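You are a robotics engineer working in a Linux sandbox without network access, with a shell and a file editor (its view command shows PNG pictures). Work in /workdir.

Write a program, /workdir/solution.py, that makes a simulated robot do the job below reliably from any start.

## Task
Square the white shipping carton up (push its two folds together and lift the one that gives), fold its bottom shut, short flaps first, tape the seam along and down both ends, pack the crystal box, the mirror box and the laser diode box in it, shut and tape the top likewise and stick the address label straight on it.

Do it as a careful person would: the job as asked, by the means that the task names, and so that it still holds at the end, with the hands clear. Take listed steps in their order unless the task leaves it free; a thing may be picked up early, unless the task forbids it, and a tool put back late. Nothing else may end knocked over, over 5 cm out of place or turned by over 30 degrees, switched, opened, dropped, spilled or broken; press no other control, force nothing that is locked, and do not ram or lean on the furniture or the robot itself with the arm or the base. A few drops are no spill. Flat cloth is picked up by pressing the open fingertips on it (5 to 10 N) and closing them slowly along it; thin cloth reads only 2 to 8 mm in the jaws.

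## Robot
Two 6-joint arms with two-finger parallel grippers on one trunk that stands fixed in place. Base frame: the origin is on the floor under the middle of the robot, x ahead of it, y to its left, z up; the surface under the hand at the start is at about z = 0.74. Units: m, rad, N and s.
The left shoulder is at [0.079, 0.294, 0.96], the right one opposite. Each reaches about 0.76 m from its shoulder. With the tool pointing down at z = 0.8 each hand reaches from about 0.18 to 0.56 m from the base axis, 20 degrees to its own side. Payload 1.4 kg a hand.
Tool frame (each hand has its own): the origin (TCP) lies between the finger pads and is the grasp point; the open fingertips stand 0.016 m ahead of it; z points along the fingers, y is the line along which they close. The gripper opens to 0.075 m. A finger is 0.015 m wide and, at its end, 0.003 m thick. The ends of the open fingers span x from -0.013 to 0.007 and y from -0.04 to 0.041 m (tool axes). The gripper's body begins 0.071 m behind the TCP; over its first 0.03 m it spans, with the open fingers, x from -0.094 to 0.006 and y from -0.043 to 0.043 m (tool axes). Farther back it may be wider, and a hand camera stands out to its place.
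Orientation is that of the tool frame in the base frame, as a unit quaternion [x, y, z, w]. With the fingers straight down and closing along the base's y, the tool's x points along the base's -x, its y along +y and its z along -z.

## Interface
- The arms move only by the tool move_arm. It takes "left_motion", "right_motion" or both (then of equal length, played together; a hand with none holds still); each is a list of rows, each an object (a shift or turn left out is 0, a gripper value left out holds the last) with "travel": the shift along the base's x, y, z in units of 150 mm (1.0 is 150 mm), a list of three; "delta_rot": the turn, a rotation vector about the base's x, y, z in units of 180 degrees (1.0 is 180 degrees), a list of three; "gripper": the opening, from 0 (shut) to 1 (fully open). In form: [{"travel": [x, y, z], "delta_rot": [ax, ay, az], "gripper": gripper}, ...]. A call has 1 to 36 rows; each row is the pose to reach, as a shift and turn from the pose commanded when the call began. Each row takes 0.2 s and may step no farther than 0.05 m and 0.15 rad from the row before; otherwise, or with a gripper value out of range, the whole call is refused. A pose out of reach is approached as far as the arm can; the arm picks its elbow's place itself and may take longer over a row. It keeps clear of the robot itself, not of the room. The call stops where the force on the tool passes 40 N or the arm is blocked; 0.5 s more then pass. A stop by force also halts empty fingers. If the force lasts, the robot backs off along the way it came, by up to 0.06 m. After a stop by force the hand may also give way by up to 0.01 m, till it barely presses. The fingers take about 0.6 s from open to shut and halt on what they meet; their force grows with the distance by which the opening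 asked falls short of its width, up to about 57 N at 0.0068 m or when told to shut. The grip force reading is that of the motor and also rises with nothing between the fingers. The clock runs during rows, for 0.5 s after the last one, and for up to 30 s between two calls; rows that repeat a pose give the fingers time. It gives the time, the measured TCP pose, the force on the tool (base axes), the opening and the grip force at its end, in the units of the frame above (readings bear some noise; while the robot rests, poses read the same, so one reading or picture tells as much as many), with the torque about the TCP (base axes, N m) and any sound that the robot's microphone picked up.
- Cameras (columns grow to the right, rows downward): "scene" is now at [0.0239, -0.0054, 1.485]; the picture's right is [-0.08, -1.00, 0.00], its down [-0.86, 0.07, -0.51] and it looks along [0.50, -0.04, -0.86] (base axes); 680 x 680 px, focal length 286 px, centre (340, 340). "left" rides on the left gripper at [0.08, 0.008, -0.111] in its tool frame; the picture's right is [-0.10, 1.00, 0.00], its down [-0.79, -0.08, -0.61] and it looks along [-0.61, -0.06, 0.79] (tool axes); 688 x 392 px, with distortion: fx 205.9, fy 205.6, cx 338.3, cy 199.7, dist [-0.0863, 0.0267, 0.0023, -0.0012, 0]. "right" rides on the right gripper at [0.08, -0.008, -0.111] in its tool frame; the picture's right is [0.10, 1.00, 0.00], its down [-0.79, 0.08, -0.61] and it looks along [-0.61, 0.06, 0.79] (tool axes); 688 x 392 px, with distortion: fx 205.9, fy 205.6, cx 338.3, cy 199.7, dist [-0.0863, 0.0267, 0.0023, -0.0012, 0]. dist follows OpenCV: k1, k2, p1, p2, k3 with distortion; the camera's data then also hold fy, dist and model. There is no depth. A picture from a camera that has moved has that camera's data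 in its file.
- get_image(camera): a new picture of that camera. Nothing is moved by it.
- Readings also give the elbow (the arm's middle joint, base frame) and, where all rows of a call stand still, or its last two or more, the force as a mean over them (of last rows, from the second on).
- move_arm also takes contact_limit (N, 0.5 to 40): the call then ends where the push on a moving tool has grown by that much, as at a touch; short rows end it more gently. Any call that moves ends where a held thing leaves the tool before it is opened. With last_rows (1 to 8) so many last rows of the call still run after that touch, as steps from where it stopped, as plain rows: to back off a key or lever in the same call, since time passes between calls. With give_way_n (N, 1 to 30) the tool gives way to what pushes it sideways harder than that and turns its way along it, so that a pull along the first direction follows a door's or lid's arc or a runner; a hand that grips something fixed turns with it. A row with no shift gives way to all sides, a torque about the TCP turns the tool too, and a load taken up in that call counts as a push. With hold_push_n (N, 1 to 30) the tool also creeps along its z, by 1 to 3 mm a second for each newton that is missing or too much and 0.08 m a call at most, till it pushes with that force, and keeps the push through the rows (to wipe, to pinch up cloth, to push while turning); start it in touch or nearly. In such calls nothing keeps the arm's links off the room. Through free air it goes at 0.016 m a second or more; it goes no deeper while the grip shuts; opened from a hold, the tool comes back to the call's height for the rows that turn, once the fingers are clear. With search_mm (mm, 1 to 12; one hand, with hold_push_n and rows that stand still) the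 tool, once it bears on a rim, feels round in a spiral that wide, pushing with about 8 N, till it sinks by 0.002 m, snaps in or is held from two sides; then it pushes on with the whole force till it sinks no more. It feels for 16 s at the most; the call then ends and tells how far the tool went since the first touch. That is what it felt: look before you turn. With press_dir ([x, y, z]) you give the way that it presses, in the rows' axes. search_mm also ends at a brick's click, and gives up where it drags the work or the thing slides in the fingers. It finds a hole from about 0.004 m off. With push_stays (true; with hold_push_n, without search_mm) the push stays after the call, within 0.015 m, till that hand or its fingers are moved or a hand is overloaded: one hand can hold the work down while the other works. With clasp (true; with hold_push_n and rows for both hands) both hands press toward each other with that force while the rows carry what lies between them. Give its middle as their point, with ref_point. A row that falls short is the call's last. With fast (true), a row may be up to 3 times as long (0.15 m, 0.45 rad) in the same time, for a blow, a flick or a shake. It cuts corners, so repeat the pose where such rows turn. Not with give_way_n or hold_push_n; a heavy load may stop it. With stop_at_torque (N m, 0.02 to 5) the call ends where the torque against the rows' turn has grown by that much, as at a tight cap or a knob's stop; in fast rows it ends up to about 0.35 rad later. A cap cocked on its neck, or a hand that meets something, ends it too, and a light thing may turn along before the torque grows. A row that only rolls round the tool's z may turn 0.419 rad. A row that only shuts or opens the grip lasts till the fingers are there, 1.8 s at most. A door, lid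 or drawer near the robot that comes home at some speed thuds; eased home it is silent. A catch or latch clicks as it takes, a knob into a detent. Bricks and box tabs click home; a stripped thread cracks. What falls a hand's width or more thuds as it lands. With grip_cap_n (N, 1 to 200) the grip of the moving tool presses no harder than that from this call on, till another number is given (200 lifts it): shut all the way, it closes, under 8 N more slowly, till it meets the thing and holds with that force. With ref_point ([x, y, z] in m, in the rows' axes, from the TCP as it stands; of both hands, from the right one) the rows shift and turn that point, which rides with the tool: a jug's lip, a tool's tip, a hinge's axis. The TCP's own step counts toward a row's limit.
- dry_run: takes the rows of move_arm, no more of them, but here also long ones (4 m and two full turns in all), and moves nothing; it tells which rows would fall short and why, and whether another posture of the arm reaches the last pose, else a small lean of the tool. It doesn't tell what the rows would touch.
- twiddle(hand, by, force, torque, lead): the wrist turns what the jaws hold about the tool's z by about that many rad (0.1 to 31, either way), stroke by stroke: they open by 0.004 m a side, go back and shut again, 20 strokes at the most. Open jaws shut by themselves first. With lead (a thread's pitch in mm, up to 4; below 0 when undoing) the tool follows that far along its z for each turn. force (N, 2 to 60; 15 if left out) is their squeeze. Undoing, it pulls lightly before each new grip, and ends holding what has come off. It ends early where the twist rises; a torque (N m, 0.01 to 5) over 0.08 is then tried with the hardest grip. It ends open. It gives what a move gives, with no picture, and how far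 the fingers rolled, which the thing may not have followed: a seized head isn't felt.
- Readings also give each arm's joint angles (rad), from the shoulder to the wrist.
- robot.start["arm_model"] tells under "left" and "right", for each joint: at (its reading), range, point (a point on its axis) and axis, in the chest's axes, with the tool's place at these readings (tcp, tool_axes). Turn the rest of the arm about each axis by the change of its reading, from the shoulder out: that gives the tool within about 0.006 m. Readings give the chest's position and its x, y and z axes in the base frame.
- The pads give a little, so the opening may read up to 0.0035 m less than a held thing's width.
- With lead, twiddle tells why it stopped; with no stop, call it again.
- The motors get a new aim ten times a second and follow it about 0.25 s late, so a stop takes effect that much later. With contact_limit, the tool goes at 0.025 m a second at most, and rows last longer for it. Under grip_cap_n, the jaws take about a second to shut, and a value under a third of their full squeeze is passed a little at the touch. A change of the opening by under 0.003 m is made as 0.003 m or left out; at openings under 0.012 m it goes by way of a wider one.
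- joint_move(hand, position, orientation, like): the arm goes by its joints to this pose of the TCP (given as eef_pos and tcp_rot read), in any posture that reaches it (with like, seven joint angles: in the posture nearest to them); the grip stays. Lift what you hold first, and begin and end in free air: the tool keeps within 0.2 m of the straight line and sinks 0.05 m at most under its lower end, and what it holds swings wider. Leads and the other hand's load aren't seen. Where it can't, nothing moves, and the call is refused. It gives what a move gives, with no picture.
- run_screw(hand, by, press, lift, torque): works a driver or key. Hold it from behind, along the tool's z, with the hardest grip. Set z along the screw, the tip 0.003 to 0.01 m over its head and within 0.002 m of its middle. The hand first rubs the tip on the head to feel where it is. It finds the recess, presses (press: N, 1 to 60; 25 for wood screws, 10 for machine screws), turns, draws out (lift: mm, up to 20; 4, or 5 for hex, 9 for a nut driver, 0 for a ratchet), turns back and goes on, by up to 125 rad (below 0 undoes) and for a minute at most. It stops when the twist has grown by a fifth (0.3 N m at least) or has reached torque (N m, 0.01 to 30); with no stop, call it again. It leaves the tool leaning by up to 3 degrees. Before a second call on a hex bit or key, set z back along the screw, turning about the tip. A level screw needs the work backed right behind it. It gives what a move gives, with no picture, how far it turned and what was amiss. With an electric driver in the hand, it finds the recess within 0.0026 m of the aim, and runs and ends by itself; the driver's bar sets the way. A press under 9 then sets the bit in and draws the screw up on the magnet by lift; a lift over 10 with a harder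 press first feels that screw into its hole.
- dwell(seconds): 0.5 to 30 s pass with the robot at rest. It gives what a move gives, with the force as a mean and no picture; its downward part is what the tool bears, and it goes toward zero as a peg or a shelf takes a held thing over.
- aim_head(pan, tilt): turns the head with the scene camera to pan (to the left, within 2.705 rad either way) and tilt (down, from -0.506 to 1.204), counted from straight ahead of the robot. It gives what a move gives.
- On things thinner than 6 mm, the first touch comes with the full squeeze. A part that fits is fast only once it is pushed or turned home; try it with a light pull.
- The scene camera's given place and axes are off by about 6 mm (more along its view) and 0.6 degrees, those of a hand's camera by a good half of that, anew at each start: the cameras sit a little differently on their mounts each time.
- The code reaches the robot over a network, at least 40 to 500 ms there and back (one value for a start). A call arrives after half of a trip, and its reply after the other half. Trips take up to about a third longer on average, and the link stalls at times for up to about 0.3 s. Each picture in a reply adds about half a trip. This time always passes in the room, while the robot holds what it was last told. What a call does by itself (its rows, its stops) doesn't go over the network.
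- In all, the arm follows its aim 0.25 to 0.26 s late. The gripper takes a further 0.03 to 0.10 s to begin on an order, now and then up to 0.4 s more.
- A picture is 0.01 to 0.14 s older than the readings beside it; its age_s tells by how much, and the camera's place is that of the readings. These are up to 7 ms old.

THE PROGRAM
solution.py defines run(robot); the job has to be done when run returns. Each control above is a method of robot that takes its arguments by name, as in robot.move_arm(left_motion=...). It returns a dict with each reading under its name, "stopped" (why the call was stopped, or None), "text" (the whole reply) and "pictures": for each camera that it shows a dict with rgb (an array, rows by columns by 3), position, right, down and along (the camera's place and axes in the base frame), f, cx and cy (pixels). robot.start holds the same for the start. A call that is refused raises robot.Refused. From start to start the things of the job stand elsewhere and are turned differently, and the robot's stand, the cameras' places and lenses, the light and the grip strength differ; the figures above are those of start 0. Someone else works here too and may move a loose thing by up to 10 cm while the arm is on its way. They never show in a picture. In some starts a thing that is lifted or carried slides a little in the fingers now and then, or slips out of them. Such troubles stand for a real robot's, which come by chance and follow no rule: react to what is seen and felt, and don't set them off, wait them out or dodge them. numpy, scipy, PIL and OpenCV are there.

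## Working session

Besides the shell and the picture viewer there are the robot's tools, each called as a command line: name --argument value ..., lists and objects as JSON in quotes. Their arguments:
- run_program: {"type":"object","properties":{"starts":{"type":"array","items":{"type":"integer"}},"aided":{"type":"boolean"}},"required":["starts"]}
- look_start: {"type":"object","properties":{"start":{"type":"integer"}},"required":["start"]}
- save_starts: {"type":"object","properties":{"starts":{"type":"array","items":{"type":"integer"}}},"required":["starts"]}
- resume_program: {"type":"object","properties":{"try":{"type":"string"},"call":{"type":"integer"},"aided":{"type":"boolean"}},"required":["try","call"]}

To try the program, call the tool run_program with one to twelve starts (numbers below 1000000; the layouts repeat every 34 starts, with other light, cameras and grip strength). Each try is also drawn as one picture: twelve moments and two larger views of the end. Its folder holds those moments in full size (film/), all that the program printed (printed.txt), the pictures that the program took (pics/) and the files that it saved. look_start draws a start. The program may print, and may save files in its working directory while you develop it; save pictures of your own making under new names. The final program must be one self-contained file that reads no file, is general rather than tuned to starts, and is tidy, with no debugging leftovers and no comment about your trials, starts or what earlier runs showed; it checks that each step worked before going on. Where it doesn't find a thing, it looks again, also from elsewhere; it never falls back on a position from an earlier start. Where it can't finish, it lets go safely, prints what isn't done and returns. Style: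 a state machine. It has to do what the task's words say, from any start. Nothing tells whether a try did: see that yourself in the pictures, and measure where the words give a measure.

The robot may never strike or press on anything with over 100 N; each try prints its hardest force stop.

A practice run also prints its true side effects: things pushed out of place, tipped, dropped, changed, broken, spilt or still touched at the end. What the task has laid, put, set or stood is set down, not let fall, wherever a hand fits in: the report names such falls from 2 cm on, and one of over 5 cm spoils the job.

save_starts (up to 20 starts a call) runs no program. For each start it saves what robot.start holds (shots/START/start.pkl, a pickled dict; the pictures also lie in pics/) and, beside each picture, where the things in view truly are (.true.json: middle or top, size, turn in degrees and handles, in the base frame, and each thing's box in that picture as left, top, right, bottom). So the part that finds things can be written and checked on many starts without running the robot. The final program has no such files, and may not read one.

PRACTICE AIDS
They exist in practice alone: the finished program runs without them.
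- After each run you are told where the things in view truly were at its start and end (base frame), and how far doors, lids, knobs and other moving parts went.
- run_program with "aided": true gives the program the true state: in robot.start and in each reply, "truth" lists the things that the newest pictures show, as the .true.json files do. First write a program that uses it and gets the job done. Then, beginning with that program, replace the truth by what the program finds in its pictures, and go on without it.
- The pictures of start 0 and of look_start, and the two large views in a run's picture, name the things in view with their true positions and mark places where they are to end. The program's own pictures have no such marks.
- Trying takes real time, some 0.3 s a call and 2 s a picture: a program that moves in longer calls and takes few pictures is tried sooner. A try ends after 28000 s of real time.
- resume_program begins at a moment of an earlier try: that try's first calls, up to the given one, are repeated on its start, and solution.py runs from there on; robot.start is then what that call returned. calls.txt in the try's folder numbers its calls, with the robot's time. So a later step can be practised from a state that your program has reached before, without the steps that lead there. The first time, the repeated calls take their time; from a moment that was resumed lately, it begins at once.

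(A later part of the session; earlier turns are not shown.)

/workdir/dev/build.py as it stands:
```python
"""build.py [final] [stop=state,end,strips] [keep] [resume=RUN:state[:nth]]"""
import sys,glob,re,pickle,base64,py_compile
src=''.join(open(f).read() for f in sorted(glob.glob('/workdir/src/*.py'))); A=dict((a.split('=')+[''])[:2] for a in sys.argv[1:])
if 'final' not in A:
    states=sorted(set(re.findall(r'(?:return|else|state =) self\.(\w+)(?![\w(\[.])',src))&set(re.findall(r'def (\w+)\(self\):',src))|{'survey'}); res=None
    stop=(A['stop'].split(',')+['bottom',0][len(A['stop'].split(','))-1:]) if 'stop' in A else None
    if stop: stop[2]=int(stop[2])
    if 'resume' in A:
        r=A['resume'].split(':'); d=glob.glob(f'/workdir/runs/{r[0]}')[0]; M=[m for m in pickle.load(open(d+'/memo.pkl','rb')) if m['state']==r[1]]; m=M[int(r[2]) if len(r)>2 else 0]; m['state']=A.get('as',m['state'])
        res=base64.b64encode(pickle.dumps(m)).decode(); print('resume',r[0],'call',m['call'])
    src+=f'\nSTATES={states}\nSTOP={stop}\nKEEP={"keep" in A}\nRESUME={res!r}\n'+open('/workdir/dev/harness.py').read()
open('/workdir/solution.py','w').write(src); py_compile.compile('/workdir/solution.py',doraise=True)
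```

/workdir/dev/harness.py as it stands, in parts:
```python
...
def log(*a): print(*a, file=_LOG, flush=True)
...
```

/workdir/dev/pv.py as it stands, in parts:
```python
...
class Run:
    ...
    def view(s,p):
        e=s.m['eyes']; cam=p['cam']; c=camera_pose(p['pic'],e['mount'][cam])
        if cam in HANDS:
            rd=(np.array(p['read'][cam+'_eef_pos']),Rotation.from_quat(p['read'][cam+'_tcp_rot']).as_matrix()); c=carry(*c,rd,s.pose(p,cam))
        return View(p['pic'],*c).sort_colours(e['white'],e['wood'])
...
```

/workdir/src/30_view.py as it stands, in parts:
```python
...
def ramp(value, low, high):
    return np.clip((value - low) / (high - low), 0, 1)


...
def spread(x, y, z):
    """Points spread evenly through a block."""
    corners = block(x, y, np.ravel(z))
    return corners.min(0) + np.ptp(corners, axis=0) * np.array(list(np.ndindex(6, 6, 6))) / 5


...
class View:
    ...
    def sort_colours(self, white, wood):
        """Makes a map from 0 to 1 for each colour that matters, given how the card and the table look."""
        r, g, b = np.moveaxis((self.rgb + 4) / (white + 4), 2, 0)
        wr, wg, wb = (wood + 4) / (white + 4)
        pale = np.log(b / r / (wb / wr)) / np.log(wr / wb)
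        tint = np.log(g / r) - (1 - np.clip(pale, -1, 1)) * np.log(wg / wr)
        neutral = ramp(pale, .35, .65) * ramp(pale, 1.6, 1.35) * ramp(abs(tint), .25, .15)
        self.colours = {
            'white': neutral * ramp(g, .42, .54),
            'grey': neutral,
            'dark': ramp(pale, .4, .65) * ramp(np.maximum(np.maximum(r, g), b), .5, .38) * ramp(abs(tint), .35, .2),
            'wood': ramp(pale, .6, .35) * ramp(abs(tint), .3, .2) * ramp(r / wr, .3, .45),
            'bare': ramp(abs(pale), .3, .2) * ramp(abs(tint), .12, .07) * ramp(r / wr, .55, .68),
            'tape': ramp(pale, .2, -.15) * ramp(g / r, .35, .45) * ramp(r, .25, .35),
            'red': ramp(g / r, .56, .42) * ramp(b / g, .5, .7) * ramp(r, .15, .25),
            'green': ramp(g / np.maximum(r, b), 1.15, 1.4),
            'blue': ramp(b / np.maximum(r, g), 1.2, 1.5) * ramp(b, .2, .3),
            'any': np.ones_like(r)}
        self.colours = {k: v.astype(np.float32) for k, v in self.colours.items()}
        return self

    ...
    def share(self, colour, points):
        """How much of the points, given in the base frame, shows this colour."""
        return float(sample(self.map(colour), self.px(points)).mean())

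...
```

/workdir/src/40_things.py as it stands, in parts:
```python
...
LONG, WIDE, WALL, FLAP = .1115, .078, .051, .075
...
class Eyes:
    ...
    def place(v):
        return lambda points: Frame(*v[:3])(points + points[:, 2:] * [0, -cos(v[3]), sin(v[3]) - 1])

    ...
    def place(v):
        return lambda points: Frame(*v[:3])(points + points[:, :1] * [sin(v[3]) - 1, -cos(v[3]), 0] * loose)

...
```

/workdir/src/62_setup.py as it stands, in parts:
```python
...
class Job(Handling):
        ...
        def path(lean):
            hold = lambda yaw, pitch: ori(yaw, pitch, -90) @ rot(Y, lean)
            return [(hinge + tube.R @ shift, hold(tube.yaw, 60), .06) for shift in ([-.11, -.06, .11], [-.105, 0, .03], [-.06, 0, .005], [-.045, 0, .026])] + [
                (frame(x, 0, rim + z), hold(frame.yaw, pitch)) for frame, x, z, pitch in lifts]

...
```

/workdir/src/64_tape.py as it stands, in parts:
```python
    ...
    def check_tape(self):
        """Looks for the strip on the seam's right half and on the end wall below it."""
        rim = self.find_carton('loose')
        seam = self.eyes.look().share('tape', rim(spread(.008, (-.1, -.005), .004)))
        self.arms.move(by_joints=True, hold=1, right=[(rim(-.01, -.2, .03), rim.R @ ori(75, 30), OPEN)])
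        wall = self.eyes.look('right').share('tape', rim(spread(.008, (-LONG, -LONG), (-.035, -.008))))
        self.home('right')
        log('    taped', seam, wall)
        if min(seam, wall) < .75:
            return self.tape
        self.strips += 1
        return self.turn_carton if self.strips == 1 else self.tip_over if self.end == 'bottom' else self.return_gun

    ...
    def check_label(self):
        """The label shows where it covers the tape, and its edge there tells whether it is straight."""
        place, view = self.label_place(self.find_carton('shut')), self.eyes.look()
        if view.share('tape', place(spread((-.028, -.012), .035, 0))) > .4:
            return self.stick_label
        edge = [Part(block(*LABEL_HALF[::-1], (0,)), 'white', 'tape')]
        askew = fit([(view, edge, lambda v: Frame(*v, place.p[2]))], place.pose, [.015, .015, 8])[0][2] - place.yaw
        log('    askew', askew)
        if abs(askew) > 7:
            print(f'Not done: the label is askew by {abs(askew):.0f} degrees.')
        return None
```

```bash
cd /workdir && cat > /tmp/e.py <<'E'
import sys; sys.path.insert(0,'dev'); from ed import *
sub("""            'red': ramp(g / r, .56""","""            'brown': ramp(pale, .55, .3),
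            'red': ramp(g / r, .56""")
sub("share('tape', rim(spread(.008, (-.1, -.005), .004)))","share('brown', rim(spread(.008, (-.1, -.005), .004)))")
sub("share('tape', rim(spread(.008, (-LONG, -LONG), (-.035, -.008))))","share('brown', rim(spread(.008, (-LONG, -LONG), (-.035, -.008))))")
sub("view.share('tape', place(spread((-.028, -.012), .035, 0))) > .4","view.share('brown', place(spread((-.028, -.012), .035, 0))) > .4")
sub("(0,)), 'white', 'tape')]","(0,)), 'white', 'brown')]")
sub("""        log('    askew', askew)""","""        log('    askew', askew, view.share('brown', place(spread((-.028, -.012), .035, 0))))""")
E
python3 /tmp/e.py; grep -n "'tape'" src/*.py | cut -c1-140; python3 dev/build.py; cat dev/sum.sh; cat src/62_setup.py
```

```text
src/30_view.py:91:            'tape': ramp(pale, .2, -.15) * ramp(g / r, .35, .45) * ramp(r, .25, .35),
src/40_things.py:40:    return [Part(handle + shift, 'red', 'not red'), Part(roll + shift, 'tape', 'not tape')]
#!/bin/bash
# sum.sh RUNPREFIX : one line of states per start
for d in /workdir/runs/$1*; do echo "## $(basename $d): $(grep '^==\|^!!' $d/log.txt | sed -E 's/^== ([a-z_]+) .*/\1/; s/^!! [a-z_]+ (Failed)?/!!/' | sed -E 's/check_/c_/; s/fold_short_flaps/short/; s/fold_long_flaps/long/; s/turn_carton/turn/' | cut -c1-70 | uniq -c | awk '{c=$1; $1=""; printf "%s%s", $0, (c>1?"x"c:"")}' | sed 's/survey make_room clear_gun slide_flatx2 square_up/START/; s/tape c_tape turnx3 tape c_tape/TAPED/g; s/tip_over c_tipped stand_up c_standing/TIPPED/; s/pack c_packing pack c_packing pack c_packing/PACKED/; s/return_gunx2 stick_label c_label/FINISHED/')"; grep -h "taped\|askew" $d/log.txt | awk '{printf "%s %.2f %.2f; ", $1,$2,$3} END{print ""}'; done
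def clasp(middle, hand, roll, off, force):
    """The pads' ends on an end wall, steep enough to grip, as the carton is rolled about its middle."""
    R, s, (slant, spin, corner) = middle.R @ rot(Y, roll), SIDE[hand], {'left': (50, 0, -.008), 'right': (67, 180, .007)}[hand]
    way = at(middle.p + R @ [-.04, s * (LONG + off), .004], R @ rot(Y, -slant) @ ori(-90 * s, 72, spin), .05, [corner, 0, .016])
    return pushing(hand, way, -s * force * R[:, 1])


def stands_at(thing, place, within):
    return thing.off(place) < within and abs(wrap(thing.yaw - place.yaw)) < within * 300


def in_carton(carton, x, y, z, pitch, slant):
    """The left fingertips in the open carton, with the hand lengthwise in it."""
    return at(carton(x, y, z), carton.R @ rot(Y, -slant) @ ori(-90, pitch))


class Job(Handling):
    """The states of the job. Each looks, acts, checks its work and names the state that comes next."""

    def __init__(self, robot):
        super().__init__(robot)
        self.spot = Frame(.41, -.105, 0)
        self.carton = self.gun = self.gun_home = self.gun_place = self.held = self.label = self.table_end = None
        self.boxes, self.end, self.strips, self.opening = {}, 'bottom', 0, 90.

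    # ------------------------------------------------------------ getting ready

    def survey(self):
        self.robot.aim_head(pan=-.2, tilt=1.1)
        self.home()
        self.eyes.true_scene()
        flat = self.search('flat carton', find_flat, 'right')
        self.gun_home = self.find_gun()
        self.label = self.search('address label', find_label, 'left')
        self.boxes, self.table_end = {name: self.find_box(name) for name in BOXES}, table_end(self.eyes.look())
        things = [(FLAT[0], flat), (GUN[1], self.gun), (FEEDER[0], self.label)]
        things += [(box_parts(name)[0], box) for name, box in self.boxes.items()]
        for hand in HANDS:
            self.eyes.true_hand(hand, LOOKOUTS[hand], [Part(f(part.corners), part.inside, part.outside) for part, f in things])
            self.home(hand)
        if self.search('flat carton', find_flat, 'right').off(flat) > .004:
            raise Failed('the carton was moved while the hands were trued on it')
        self.spot = self.short_of_feeder(self.spot, (FLAT_HALF[0] + .012, .06))
        return self.make_room

    def find_box(self, name):
        return self.search(name, lambda view: find_box(view, name, self.gun), 'left')

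    def box_grasp(self, name, pitch, alongs, solids=()):
        """A grasp across a box's width, at one of these distances behind its middle, with the left hand tipped along it by about pitch.

        Gives the grasp and how far it keeps the hand from the things around.
        """
        length, width, height = BOXES[name][1]
        box = self.boxes[name] = self.find_box(name)
        ways = [(box.R @ rot(Z, angle), along, *lean) for lean in sorted(np.ndindex(5, 5), key=lambda k: np.hypot(k[0] - 2, 1.5 * (k[1] - 2)))
                for along in alongs for angle in range(0, 360, 90 if length == width else 180)]
        grasps = [at(box(0, 0, height - BOX_DEPTH) - along * R[:, 0], R @ rot(X, 7 * (side - 2)) @ ori(0, pitch + 9 * (ahead - 2)))
                  for R, along, side, ahead in ways]
        solids = [*solids, (self.label, FEEDER_SHAPE)] + [(f, box_parts(n)[0].corners) for n, f in self.boxes.items() if n != name]
        solids += [(self.table_end, ROOM_WALL)] if self.table_end.local(box.p)[0] < 0 else []
        path = self.arms.easiest('left', [[g, raised(g, .06)] for g in grasps], solids)
        return path[0], clearance(path, solids)

    def take_box(self, name, grasp):
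        return self.take('left', name, box_parts(name), self.boxes[name], grasp, BOXES[name][1][1], BOX_SQUEEZE)

    def in_the_way(self, points):
        """Which of the points lie where the carton or the left hand will be."""
        x, y, _ = self.spot.local(points).T
        return y < np.select([x < .02, x < .15], [.225, .172], .1)

    def short_of_feeder(self, frame, half, sweep=0.):
        """The frame, drawn toward the robot till a rectangle of these half sizes clears a feeder behind it, also while it turns by sweep."""
        feeder = np.concatenate([self.label(np.linspace(part.corners, part.corners[:, None], 12).reshape(-1, 3)) for part in FEEDER])
        for back in np.arange(0, .1, .002):
            places = [Frame(frame.p[0] - back, frame.p[1], frame.yaw + angle, frame.p[2]) for angle in np.linspace(0, sweep, 19)]
            if not any((abs(place.local(feeder)[:, :2]) < half).all(1).any() for place in places):
                return places[0]
        return frame

    def make_room(self):
        """Sets aside, one by one, the boxes that stand where the carton will be worked on."""
        name = next((n for n, box in self.boxes.items() if self.in_the_way(box(box_parts(n)[0].corners)).any()), None)
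        if name is None:
            return self.clear_gun
        self.set_aside(name)
        return self.make_room

    def set_aside(self, name, solids=()):
        """Moves a box to a free place within easy reach."""
        (length, width, _), corners = BOXES[name][1], box_parts(name)[0].corners
        grasp, _ = self.box_grasp(name, 8, (0, length / 2 - .015, .015 - length / 2), solids)
        box = self.boxes[name]
        free, askew = free_table(self.eyes.look(), [box(corners)]), box.yaw - heading(grasp[1][:, 1]) + 90
        outline = np.r_[corners, box.local(grasp[0] + np.outer([-1, 1], grasp[1][:, 1]) * (width / 2 + .012))]

        def worth(place):
            room, stretch = free(place(outline)).min(), abs(np.linalg.norm((place.p - shoulder('left'))[:2]) - .33)
            return room > .008, min(room, .04) - .05 * stretch - max(stretch - .1, 0) / 2

        points = self.spot(np.array([[x, y, 0] for x in np.arange(-.17, .26, .01) for y in np.arange(.13, .52, .01)]))
        places = [Frame(*p[:2], askew + heading(p - shoulder('left')) + angle) for p in points[free(points) > .03] for angle in (0, -25, 25)]
        target = max((f for f in places if not self.in_the_way(f(corners) - [.008, .008, 0]).any()), key=worth, default=None)
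        if target is None or not worth(target)[0]:
            raise Failed(f'there is no free place for the {name}')
        box, grasp = self.take_box(name, grasp)
        down, lift = moved(grasp, box, target), .055 if clearance(
            [(box.p + t * (target.p - box.p) + .07 * Z, grasp[1]) for t in np.linspace(0, 1, 6)], [(self.label, FEEDER_SHAPE)]) > .03 else .095
        self.arms.move(.025, left=[raised(grasp, lift)])
        self.arms.move(.025, by_joints=True, left=[raised(down, lift)])
        self.arms.move(.012, hold=1, left=[raised(down, -.002)])
        self.let_go('left', width)
        self.home('left')
        self.boxes[name] = self.find_box(name)

    def find_gun(self):
        """Finds the tape gun, and lays it on its plate if it has fallen otherwise."""
        for _ in range(4):
            self.gun, parts = self.search('tape gun', find_gun, 'right')
            if parts is GUN:
                return self.gun
            if parts is OVERTURNED_GUN:
                self.turn_gun_over()
            else:
                self.topple_gun(parts)
        raise Failed('the tape gun stays on its wrong side')

    def drag_gun(self, parts):
        """Presses the fingertips on the gun's head and draws that to the gun's place, or out from the robot's side."""
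        head = np.append(parts[1].corners[:, :2].mean(0), parts[1].corners[:, 2].max())
        end = self.gun(head) - .06 * Y if self.gun.p[0] < BESIDE else self.gun_place(head * Z)
        arms, points = self.arms, np.linspace(self.gun(head), end, 5)
        path = arms.easiest('right', [[raised(at(points[0], R), .07, 0.)] + [at(point, R) for point in points] for R in (
            ori(heading(points[0] - shoulder('right')) + yaw, pitch) for pitch in (15, 25, 35, 42, 55) for yaw in (0, 45, 90))], self.solids())
        arms.move(by_joints=True, right=path[:1])
        arms.move(.015, right=[raised(path[1], .01), pushing('right', path[1], -5 * Z)])
        arms.move(.012, hold=1, right=[pushing('right', way, 2.5 * unit(points[-1] - points[0]) - 5 * Z) for way in path[2:]])
        arms.shift(.02, right=[.02 * Z, .08 * Z])

    def solids(self, flaps=.05):
        return [(self.carton, block(WIDE, LONG, (0, RIM[self.end] + flaps)))] if self.carton else []

    def gun_places(self, angles, *movable):
        """Places for the gun beside the carton, each with how well its roll, its handle and its nose are on bare table."""
        free = free_table(self.eyes.look(), [self.gun(GUN_SHAPE), self.gun(GUN_SHAPE * [1, -1, 1]), *movable])
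        places = [Frame(*self.spot(x, y)[:2], self.spot.yaw + angle) for angle in angles
                  for y in (-.36, -.35, -.37, -.34, -.33, -.32) for x in (-.01, .01, -.03, .03, .05, -.05)]
        return [(f, np.minimum(free(f([[.13, .029, 0], [0, 0, 0], [.25, 0, 0]])) / [.065, .03, .04], 1.)) for f in places]

    def gun_path(self, parts, paths):
        """The easiest of these paths with the gun, each from a grasp upward and on. Where there is none, the gun is dragged nearer."""
        if self.gun_place and not any(self.arms.margin('right', path) > -.02 and clearance(path[:2], self.solids()) > 0 for path in paths):
            self.drag_gun(parts)
            raise Failed('the tape gun had to be dragged within reach')
        return self.arms.easiest('right', paths, self.solids())

    def topple_gun(self, parts):
        """Grips the handle of the gun that stands on its roll and twists it past its balance, toward its plate if the arm can."""
        arms, gun, handle = self.arms, self.gun, parts[0].corners.mean(0) + .004 * Z

        def tipped(side, angle, R):
            pivot, twist = gun(0, side * .029), rot(gun.R[:, 0], -side * angle)
            return pivot + twist @ (gun(handle) - pivot), twist @ R

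        holds = [(side, ori(gun.yaw + angle, pitch)) for side in (-1, 1) for pitch in (0, 15, -15, 30, -30) for angle in (0, 180)]
        path = self.gun_path(parts, [[tipped(side, 0, R), raised(tipped(side, 0, R), .08), tipped(side, 25, R), tipped(side, 50, R)] for side, R in holds])
        seen, _ = self.take('right', 'tape gun', parts, gun, path[0], .034, 20)
        self.way_back['right'], arms.carrying = None, False
        arms.move(.01, .07, right=[moved(way, gun, seen) for way in path[2:]])
        arms.fingers('right', .06, 200)
        self.ease_off('right')
        self.home('right')

    def turn_gun_over(self):
        """Lifts the fallen gun's handle in a light grip till the gun hangs from it, and lays it down on its other side."""
        arms, gun = self.arms, self.gun
        places = sorted(self.gun_places((-110, -130, -90, -150, -70, -170)), key=lambda place: -place[1].min())
        grasps = [(gun(-.02, 0, .027), ori(gun.yaw + angle, pitch)) for pitch in (0, 15, -15, 28, -28) for angle in (0, 180)]
        grasp = self.gun_path(OVERTURNED_GUN, [[g, raised(g, .08)] for g in grasps])[0]
        facing = -np.sign(grasp[1][:, 1] @ gun.R[:, 1])
        path = arms.easiest('right', [[(f(.25 - .27 * sin(a), 0, z + .27 * cos(a)), ori(f.yaw + 90 * (1 - facing), facing * pitch))
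                                       for a, z, pitch in ((35, .1, 20), (20, .06, 35), (20, .022, 35), (40, .022, 30), (60, .025, 25), (75, .027, 20), (90, .028, 15))]
                                      for f, room in places if room.min() > .9 * places[0][1].min()])
        _, grasp = self.take('right', 'tape gun', OVERTURNED_GUN, gun, grasp, HANDLE_WIDTH, 7)
        arms.move(.015, right=[raised(grasp, .08)])
        arms.move(.015, .08, by_joints=True, hold=2, right=path[:1])
        self.way_back['right'] = path[3:]
        arms.move(.012, .06, hold=1, right=path[1:])
        self.let_go('right', HANDLE_WIDTH)
        self.home('right')

    def gun_way(self, target):
        """The places over which the gun gets to a target. To or from the robot's side it is turned back there, where its nose has room."""
        far = (self.gun.p[0] < BESIDE) != (target.p[0] < BESIDE)
        return [Frame(0, -.54, end.yaw) for end in (self.gun, target) if far] + [target]

    def take_gun(self, target, backward=False):
        """Grips the gun's handle, to lay it at the target later, with the hand camera toward its tail or, for taping, its head."""
        gun = self.find_gun()
        holds = [(0, 180, -20)] if backward else product((0, 8, -8), (0, 180), (15, 8, 0, -8, 24, -14))
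        grasps = [(gun(HANDLE_GRASP), gun.R @ rot(X, tilt) @ ori(angle, pitch)) for tilt, angle, pitch in holds]
        grasp = self.gun_path(GUN, [[g, raised(g, .08)] + [moved(g, gun, f) for f in self.gun_way(target)] for g in grasps])[0]
        self.gun, grasp = self.take('right', 'tape gun', GUN, gun, grasp, HANDLE_WIDTH, 200)
        R = grasp[1].T @ self.gun.R
        self.held = -R @ HANDLE_GRASP, R
        return grasp

    def lay_gun(self, target):
        """Carries the gun to another place on the table."""
        arms, grasp = self.arms, self.take_gun(target)
        arms.move(.015, right=[self.bearing_gun(raised(grasp, .045))])
        for place in self.gun_way(target):
            down = moved(grasp, self.gun, place)
            arms.move(.02, .09, by_joints=True, right=[self.bearing_gun(raised(down, .045))])
            self.check_hold('right', 'tape gun', HANDLE_WIDTH)
            self.way_back['right'] = [raised(down, .045), down]
        arms.move(.008, hold=1, right=[down])
        self.let_go('right', HANDLE_WIDTH)
        self.home('right')

    def park_gun(self):
        for _ in range(3):
            if stands_at(self.find_gun(), self.gun_place, .04):
                return
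            self.lay_gun(self.gun_place)
        raise Failed('the tape gun does not lie where it was put')

    def clear_gun(self):
        """Picks a place clear of the carton, where the hand can take the gun the way it is held for taping, and lays the gun there.

        A gun that lies back beside the robot is in nobody's way, and is only brought forward once it is needed;
< truncated lines 238-260 >
...rot(Z, self.spot.yaw + bias - angle / 2) @ Y
            across *= min(.15, (FLAT_HALF / (abs(across @ flat.R)[:2] + 1e-6)).min() - .025)
            tips = [flat.p + t * (target.p - flat.p) + rot(Z, t * angle) @ across * s + .006 * Z for t in np.linspace(0, 1, 6)]
            return [[raised(at(tips[0], R), .08, 0.)] + [at(tip, R) for tip in tips]
                    for R in (ori(-yaw * s, pitch) for yaw in (35, 55, 75, 90) for pitch in (10, 17, 25, 35, 45))]

        plan = max(((share * angle, bias) for share in (1, .6) for bias in (22, 10, 0, -10)),
                   key=lambda plan: min(.02, *(max(arms.margin(h, path) for path in strokes(h, *plan)) for h in HANDS)))
        paths = {h: arms.easiest(h, strokes(h, *plan)) for h in HANDS}
        arms.move(by_joints=True, **{h: path[:1] for h, path in paths.items()})
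        arms.move(.025, **{h: [raised(path[1], .02)] for h, path in paths.items()})
        arms.move(.008, **{h: [pushing(h, path[1], -4 * Z)] for h, path in paths.items()})
        arms.track(9., 2, .01, **{h: [(p + arms.pose(h)[0] - path[1][0], R) for p, R, _ in path[1:]] for h, path in paths.items()})
        arms.shift(.02, left=[.02 * Z, .08 * Z], right=[.02 * Z, .08 * Z])
        self.home()
        return self.slide_flat

    # ------------------------------------------------------------ setting the carton up

    def find_tube(self, or_flat=False):
        def find(view):
            tube = find_tube(view, self.spot, self.end == 'top')
            flat = find_flat(view) if or_flat and not tube else None
            return (Frame(*flat(0, FLAT_SHIFT)[:2], flat.yaw), 0) if flat else tube

        return self.search('lying carton', find, 'right')

    def find_carton(self, flaps):
        """The standing carton's frame at the height of its upper hinges."""
        loose = flaps.endswith('up') and self.end == 'bottom'
        self.carton, self.opening = self.search('carton', lambda view: find_carton(view, self.carton, RIM[self.end], flaps, loose), 'right')
        return self.carton.raised(RIM[self.end])

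    def follow_carton(self, flaps):
        """The standing carton's frame after the hands, which now hide much of it, may have pushed it along its seam."""
        view, parts = self.eyes.look(), standing_parts(RIM[self.end], flaps)
        pose, share = max((fit([(view, parts, lambda v: Frame(*v))], [*self.carton(0, y)[:2], self.carton.yaw], [.006, .015, 2], (8, 6, 4, 2.5))
                           for y in (0, .02)), key=lambda fitted: fitted[1])
        log('    follow', np.round(pose, 3), share)
        if share > .15:
            self.carton = Frame(*pose)
        return self.carton.raised(RIM[self.end])

    def stand(self, stage):
        return Frame(*self.spot(*STANDS[stage])[:2], self.spot.yaw)

    def carton_at(self, stage, flaps, within=.025):
        """Finds the standing carton, and brings it onto its stand with square corners if it is not so."""
        stand = self.stand(stage)
        for attempt in range(4):
            rim = self.find_carton(flaps)
            if stands_at(rim, stand, within * (1 + attempt / 2)) and 84 - attempt < self.opening < 96 + attempt:
                return rim
            (self.shove_carton if flaps == 'shut' else self.draw_carton)(rim, stand.raised(RIM[self.end]))
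            self.home()
            self.carton = stand
        raise Failed('the carton does not come to its stand')

    def draw_carton(self, rim, target):
        """Pinches both long flaps and draws the carton along by them; a loose one is drawn past square, since it springs back."""
        apart, opening = np.clip(.03 + .0015 * (rim.yaw - target.yaw), .03, .085), 93 if self.end == 'bottom' else 90

        def pinches(frame, opening, x, z, pitch, grip):
            return {h: [(frame(x - s * WIDE * sin(opening), s * (WIDE * cos(opening) + apart), z), frame.R @ ori(0, pitch, 90 * s) @ rot(Y, -25), grip)]
                    for h, s in SIDE.items()}

        arms = self.arms
        arms.move(by_joints=True, **pinches(rim, self.opening, -.008, .12, 18, .06))
        arms.move(.015, **pinches(rim, self.opening, -.005, .06, 11, .06))
        arms.move(hold=1, **pinches(rim, self.opening, -.005, .06, 11, .02))
        arms.move(hold=4, squeeze=20, **pinches(rim, self.opening, -.005, .06, 11, 0.))
        arms.move(.006, .04, hold=2, **pinches(target, opening, -.002, .06, 11, 0.))
        arms.move(hold=3, squeeze=200, **pinches(target, opening, -.002, .06, 11, .05))
        arms.move(.02, **pinches(target, opening, -.008, .12, 18, .05))

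    def shove_carton(self, rim, target):
        """Slides the shut carton along between both hands."""
        def clasps(frame, *steps):
            return {h: [clasp(frame.raised(z), h, *step) for z, *step in steps] for h in HANDS}

        self.arms.move(by_joints=True, **clasps(rim, (.03, 20, .03, 0)))
        self.arms.move(.015, **clasps(rim, (-.03, 0, .018, 0), (-.03, 0, .005, 0)))
        for frame in (rim, target):
            self.arms.move(.006, .04, hold=1, **clasps(frame, (-.03, 0, 0, 7)))
        self.arms.move(.012, **clasps(target, (-.03, 0, .018, 0), (.03, 20, .03, 0)))

    def square_up(self):
        """Pushes the folds together and lifts the right one, which gives; then swings one finger over the tube's top."""
        arms, (tube, start) = self.arms, self.find_tube(or_flat=True)

        def stop(z, force=0., tilt=34):
            way = at(tube(-.015, LONG - .004, z), tube.R @ rot(X, -tilt) @ ori(0, 30), 0.)
            return pushing('left', way, tube.R @ [0, -force, -1])

        def lift(opening, inward, above, x=-.035, tilt=0, swing=-90):
            R = tube.R @ rot(Z, swing) @ rot(X, tilt) @ ori(0, np.interp(opening, (20, 60), (12, 0)))
            return at(on_fold(tube, opening, x, inward, above), R, OPEN, [.007, -OPEN / 2, .016])

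        tube = Frame(*tube(0, .012)[:2], tube.yaw)
        arms.move(by_joints=True, left=[stop(.1)], right=[lift(start, -.03, .12)])
        arms.move(.018, left=[stop(.015)], right=[lift(start, -.027, .015)])
        arms.move(.006, hold=1, left=[stop(-.004)], right=[lift(start, -.027, -.003 - start * .0003)])
        if arms.miss('right') > .018:
            raise Failed('something is in the way beside the fold')
        floor = arms.pose('left')[0][2] - stop(0)[0][2] + .001
        for most, rise, tilt in ((17, 12, 34), (17, 12, 46), (19, 20, 50)):
            arms.move(.006, left=[stop(floor, 0, tilt)], right=[lift(start, .018, -.002 - start * .0003)])
            for force, opening in () if start else ((6, rise), (most, rise), (7, rise + 6)):
                arms.move(.01, hold=1, left=[stop(floor, .85 * force, tilt)], right=[pushing('right', lift(opening, 0, -.003), force * tube.R[:, 1])])
            arms.move(.008, left=[stop(floor, 2)], right=[lift(max(start, 35), .018, -.009), lift(max(start, 50), .015, -.012)])
            if (arms.goal['right'][0] - arms.pose('right')[0]) @ tube.R[:, 1] < .035:
                break
        else:
            arms.move(.01, left=[stop(floor)], right=[lift(start, .01, 0), lift(start, -.02, 0)])
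            raise Failed('the fold did not give')
        arms.move(.008, left=[stop(floor, 1)], right=[lift(a, .015, -.002 - a * .0002) for a in (70, 85)])
        arms.move(.015, .1, right=[lift(85, .015, -.016, -.015, 27)] + [lift(87, .015, -.016, -.015, 27, a) for a in (-60, -30, 0)])
        self.press_top(tube, 88, .07)
        arms.shift(.02, left=[[0, .015, .035], [-.02, .1, .15]])
        self.overfold(tube, .07)
        return self.check_square

    def press_top(self, tube, opening, inward):
        self.arms.move(.005, hold=1, right=[pushing('right', on_top(tube, opening, inward), tube.R @ [0, 2, -8], LEFT_TIP)])

    def overfold(self, tube, inward):
        """Drags the tube's top past square, since it springs back."""
        arms = self.arms
        arms.move(.008, hold=5, right=[pushing('right', on_top(tube, a, inward), tube.R @ [0, 3, -8], LEFT_TIP) for a in (100, 110, 120, 130, 136)])
        arms.rest(8)
        arms.move(.01, right=[raised(on_top(tube, a, inward), z) for a, z in ((130, .004), (120, .008), (110, .012), (102, .03))])
        arms.shift(right=[tube.R @ [-.03, -.1, .04]])
        self.home()

    def check_square(self):
        if is_flat(self.eyes.look(), self.spot):
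            return self.slide_flat
        tube, opening = self.find_tube()
        if not 55 < opening < 88:
            return self.square_up if opening < 70 else self.stand_up
        self.arms.move(by_joints=True, right=[raised(on_top(tube, opening, .05), .06, OPEN)])
        self.arms.move(.015, right=[raised(on_top(tube, opening, .05), .005)])
        self.press_top(tube, opening, .05)
        self.overfold(tube, .05)
        return self.check_square

    def stand_up(self):
        """Pinches the upper long flap on the near side and draws the lying carton up onto its far end."""
        arms, (tube, opening) = self.arms, self.find_tube()
        rim, place = RIM[self.end], self.stand('bottom' if self.end == 'bottom' else 'packing')
        hinge, pivot = tube(-WALL, -.15 * cos(opening), 2 * WIDE - .002), Frame(*tube(tube.local(place.p) * X)[:2], tube.yaw)
        lifts = [(pivot, -.06, max(.055, .2 - rim), 40), (pivot, -.02, .115, 15), (pivot, .045, .088, 14), (place, .066, .06, 12), (place, .066, .12, 22)]

        def path(lean):
            hold = lambda yaw, pitch: ori(yaw, pitch, -90) @ rot(Y, lean)
            return [(hinge + tube.R @ shift, hold(tube.yaw, 60), .06) for shift in ([-.11, -.06, .11], [-.105, 0, .03], [-.06, 0, .005], [-.045, 0, .026])] + [
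                (frame(x, 0, rim + z), hold(frame.yaw, pitch)) for frame, x, z, pitch in lifts]

        ways = arms.easiest('right', [path(lean) for lean in (-20, -30, -10)])
        arms.move(by_joints=True, right=ways[:1])
        arms.move(.02, right=ways[1:3])
        arms.move(.008, hold=3, squeeze=200, right=[(*ways[3][:2], 0.)])
        arms.move(.015, .06, right=ways[4:6])
        arms.move(.01, .06, right=ways[6:7])
        arms.move(.006, .06, right=ways[7:8])
        arms.fingers('right', .04)
        arms.move(.02, right=ways[8:])
        self.home('right')
        self.carton = place
        return self.check_standing

    def check_standing(self):
        view = self.eyes.look()
        if self.end == 'bottom' and is_flat(view, self.spot):
            return self.slide_flat
        if find_tube(view, self.spot, self.end == 'top'):
            return self.check_square if self.end == 'bottom' else self.stand_up
        return self.fold_short_flaps if self.end == 'bottom' else self.pack

    def bend(self, **paths):
        self.arms.move(.008, hold=2, **paths)
        if self.arms.miss(*paths) > .03:
            raise Failed('a flap does not go down')

    def fold_short_flaps(self):
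        """Bends each short flap past level, since it springs back, while the other hand props the carton."""
        arms, rim = self.arms, self.carton_at(self.end, 'up')
        strokes = ((6, 1.8), (14, 3.8), (28, 4.4), (45, 4.4), (62, 4.4), (80, 4.4), (97, 4.4))
        for hand, other in OTHER.items():
            arms.move(by_joints=True, **{hand: [backed(poke(rim, hand, 0, .012), .04, .044)], other: [prop(rim, other, .05)]})
            arms.move(.015, **{hand: [poke(rim, hand, 0, .004)], other: [prop(rim, other, .002)]})
            for angle, force in strokes:
                paths = {hand: [poke(rim, hand, angle, 0, force)], other: [prop(rim, other, 0, force * max(cos(angle + 6), 0))]}
                arms.move(.006, .06, hold=2 * (angle == 97), **paths)
            if arms.miss(hand) > .015 or arms.push(hand, TIP)[2] > -1.8:
                raise Failed('a short flap does not go down')
            arms.move(.015, **{hand: [raised(poke(rim, hand, 85), .01), raised(poke(rim, hand, 55), .045), poke(rim, hand, 20, .06)],
                               other: [prop(rim, other, .002), prop(rim, other, .01), prop(rim, other, .05)]})
        self.home()
        return self.fold_long_flaps

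    def fold_long_flaps(self):
        """The right hand holds the short flaps down while the far long one is bent in, and that one while the near one is."""
        arms, rim = self.arms, self.carton_at(self.end, 'long ones up', .03)

        def keel(y, z):
            return at(rim(-.03, y, z), rim.R @ ori(96, 47, 180), 0., [-.0535, 0, -.0275])

        def pinch(side, angle, grip=0., y=.088, off=0.):
            return over(rim, 'left', on_flap(side * X, angle, .056, off) + y * Y, 65 if side > 0 else 86, grip, side * angle)

        def take(side):
            arms.move(left=[pinch(side, 0, .05, .15)])
            arms.track(left=[pinch(side, 0, .05, .12), pinch(side, 0, .05)], again=1)
            arms.fingers('left', 0., 20)
            arms.track(left=[pinch(side, a) for a in (12, 24, 36, 48)])

        def tip(hand, angle, off=0.):
            return on_long_flap(rim, hand, angle, .035 * SIDE[hand], off)

        via = [(rim(-.02, -.14, .12), rim.R @ ori(70, 40), 0.), (rim(-.03, -.09, .125), rim.R @ ori(80, 47, 90))]
        arms.move(by_joints=True, left=[over(rim, 'left', (0, .11, .09), 35)], right=via[:1])
        arms.move(right=[via[1], keel(-.05, .1)])
        arms.track(left=[over(rim, 'left', (0, .07, z), 35) for z in (.04, .01, -.01)],
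                   right=[keel(-.03, z) for z in (.08, .06, .04, .02)])
        arms.track(right=[keel(-.02, .005), keel(0, .003), keel(0, -.003)])
        arms.move(left=[over(rim, 'left', (0, .1, .05), 35), over(rim, 'left', (0, .15, .06), 50)])
        rim = self.follow_carton('long ones up')
        take(1)
        arms.move(.008, left=[pushing('left', pinch(1, 54), -2.5 * Z)])
        arms.shift(.02, right=[rim.R @ [-.005, -.025, .045], rim.R @ [.005, -.06, .105]])
        arms.move(right=via[::-1] + [tip('right', 55, .04)])
        self.bend(left=[pushing('left', pinch(1, a), -3 * Z) for a in (66, 76)])
        arms.move(.01, right=[tip('right', 76, .008), pushing('right', tip('right', 76), -4.5 * Z)])
        arms.move(hold=3, left=[pinch(1, 74, .028, off=.007)])
        arms.move(.012, left=[pinch(1, 74, .028, .14, .008)])
        self.bend(right=[pushing('right', tip('right', a), -force * Z) for a, force in ((84, 6), (90, 9))])
        arms.move(left=[pinch(1, 35, .05, .16)])
        take(-1)
        arms.track(left=[pinch(-1, a) for a in (60, 72, 72, 56, 40)])
        arms.fingers('left', .04)
        arms.move(.015, left=[pinch(-1, 38, .04, .14)])
        arms.move(left=[over(rim, 'left', (-.05, .14, .08), 55), tip('left', 30, .015)])
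        self.bend(left=[pushing('left', tip('left', a), rim.R @ flap_force(-X, a) * min(a / 40 - .8, 1)) for a in (45, 60, 75, 93)])
        arms.move(.02, **{h: [tip(h, 72), tip(h, 42, .015), over(rim, h, (-.02 * s, .13 * s, .085), 45, lean=15)] for h, s in SIDE.items()})
        self.home()
        return self.tape
```

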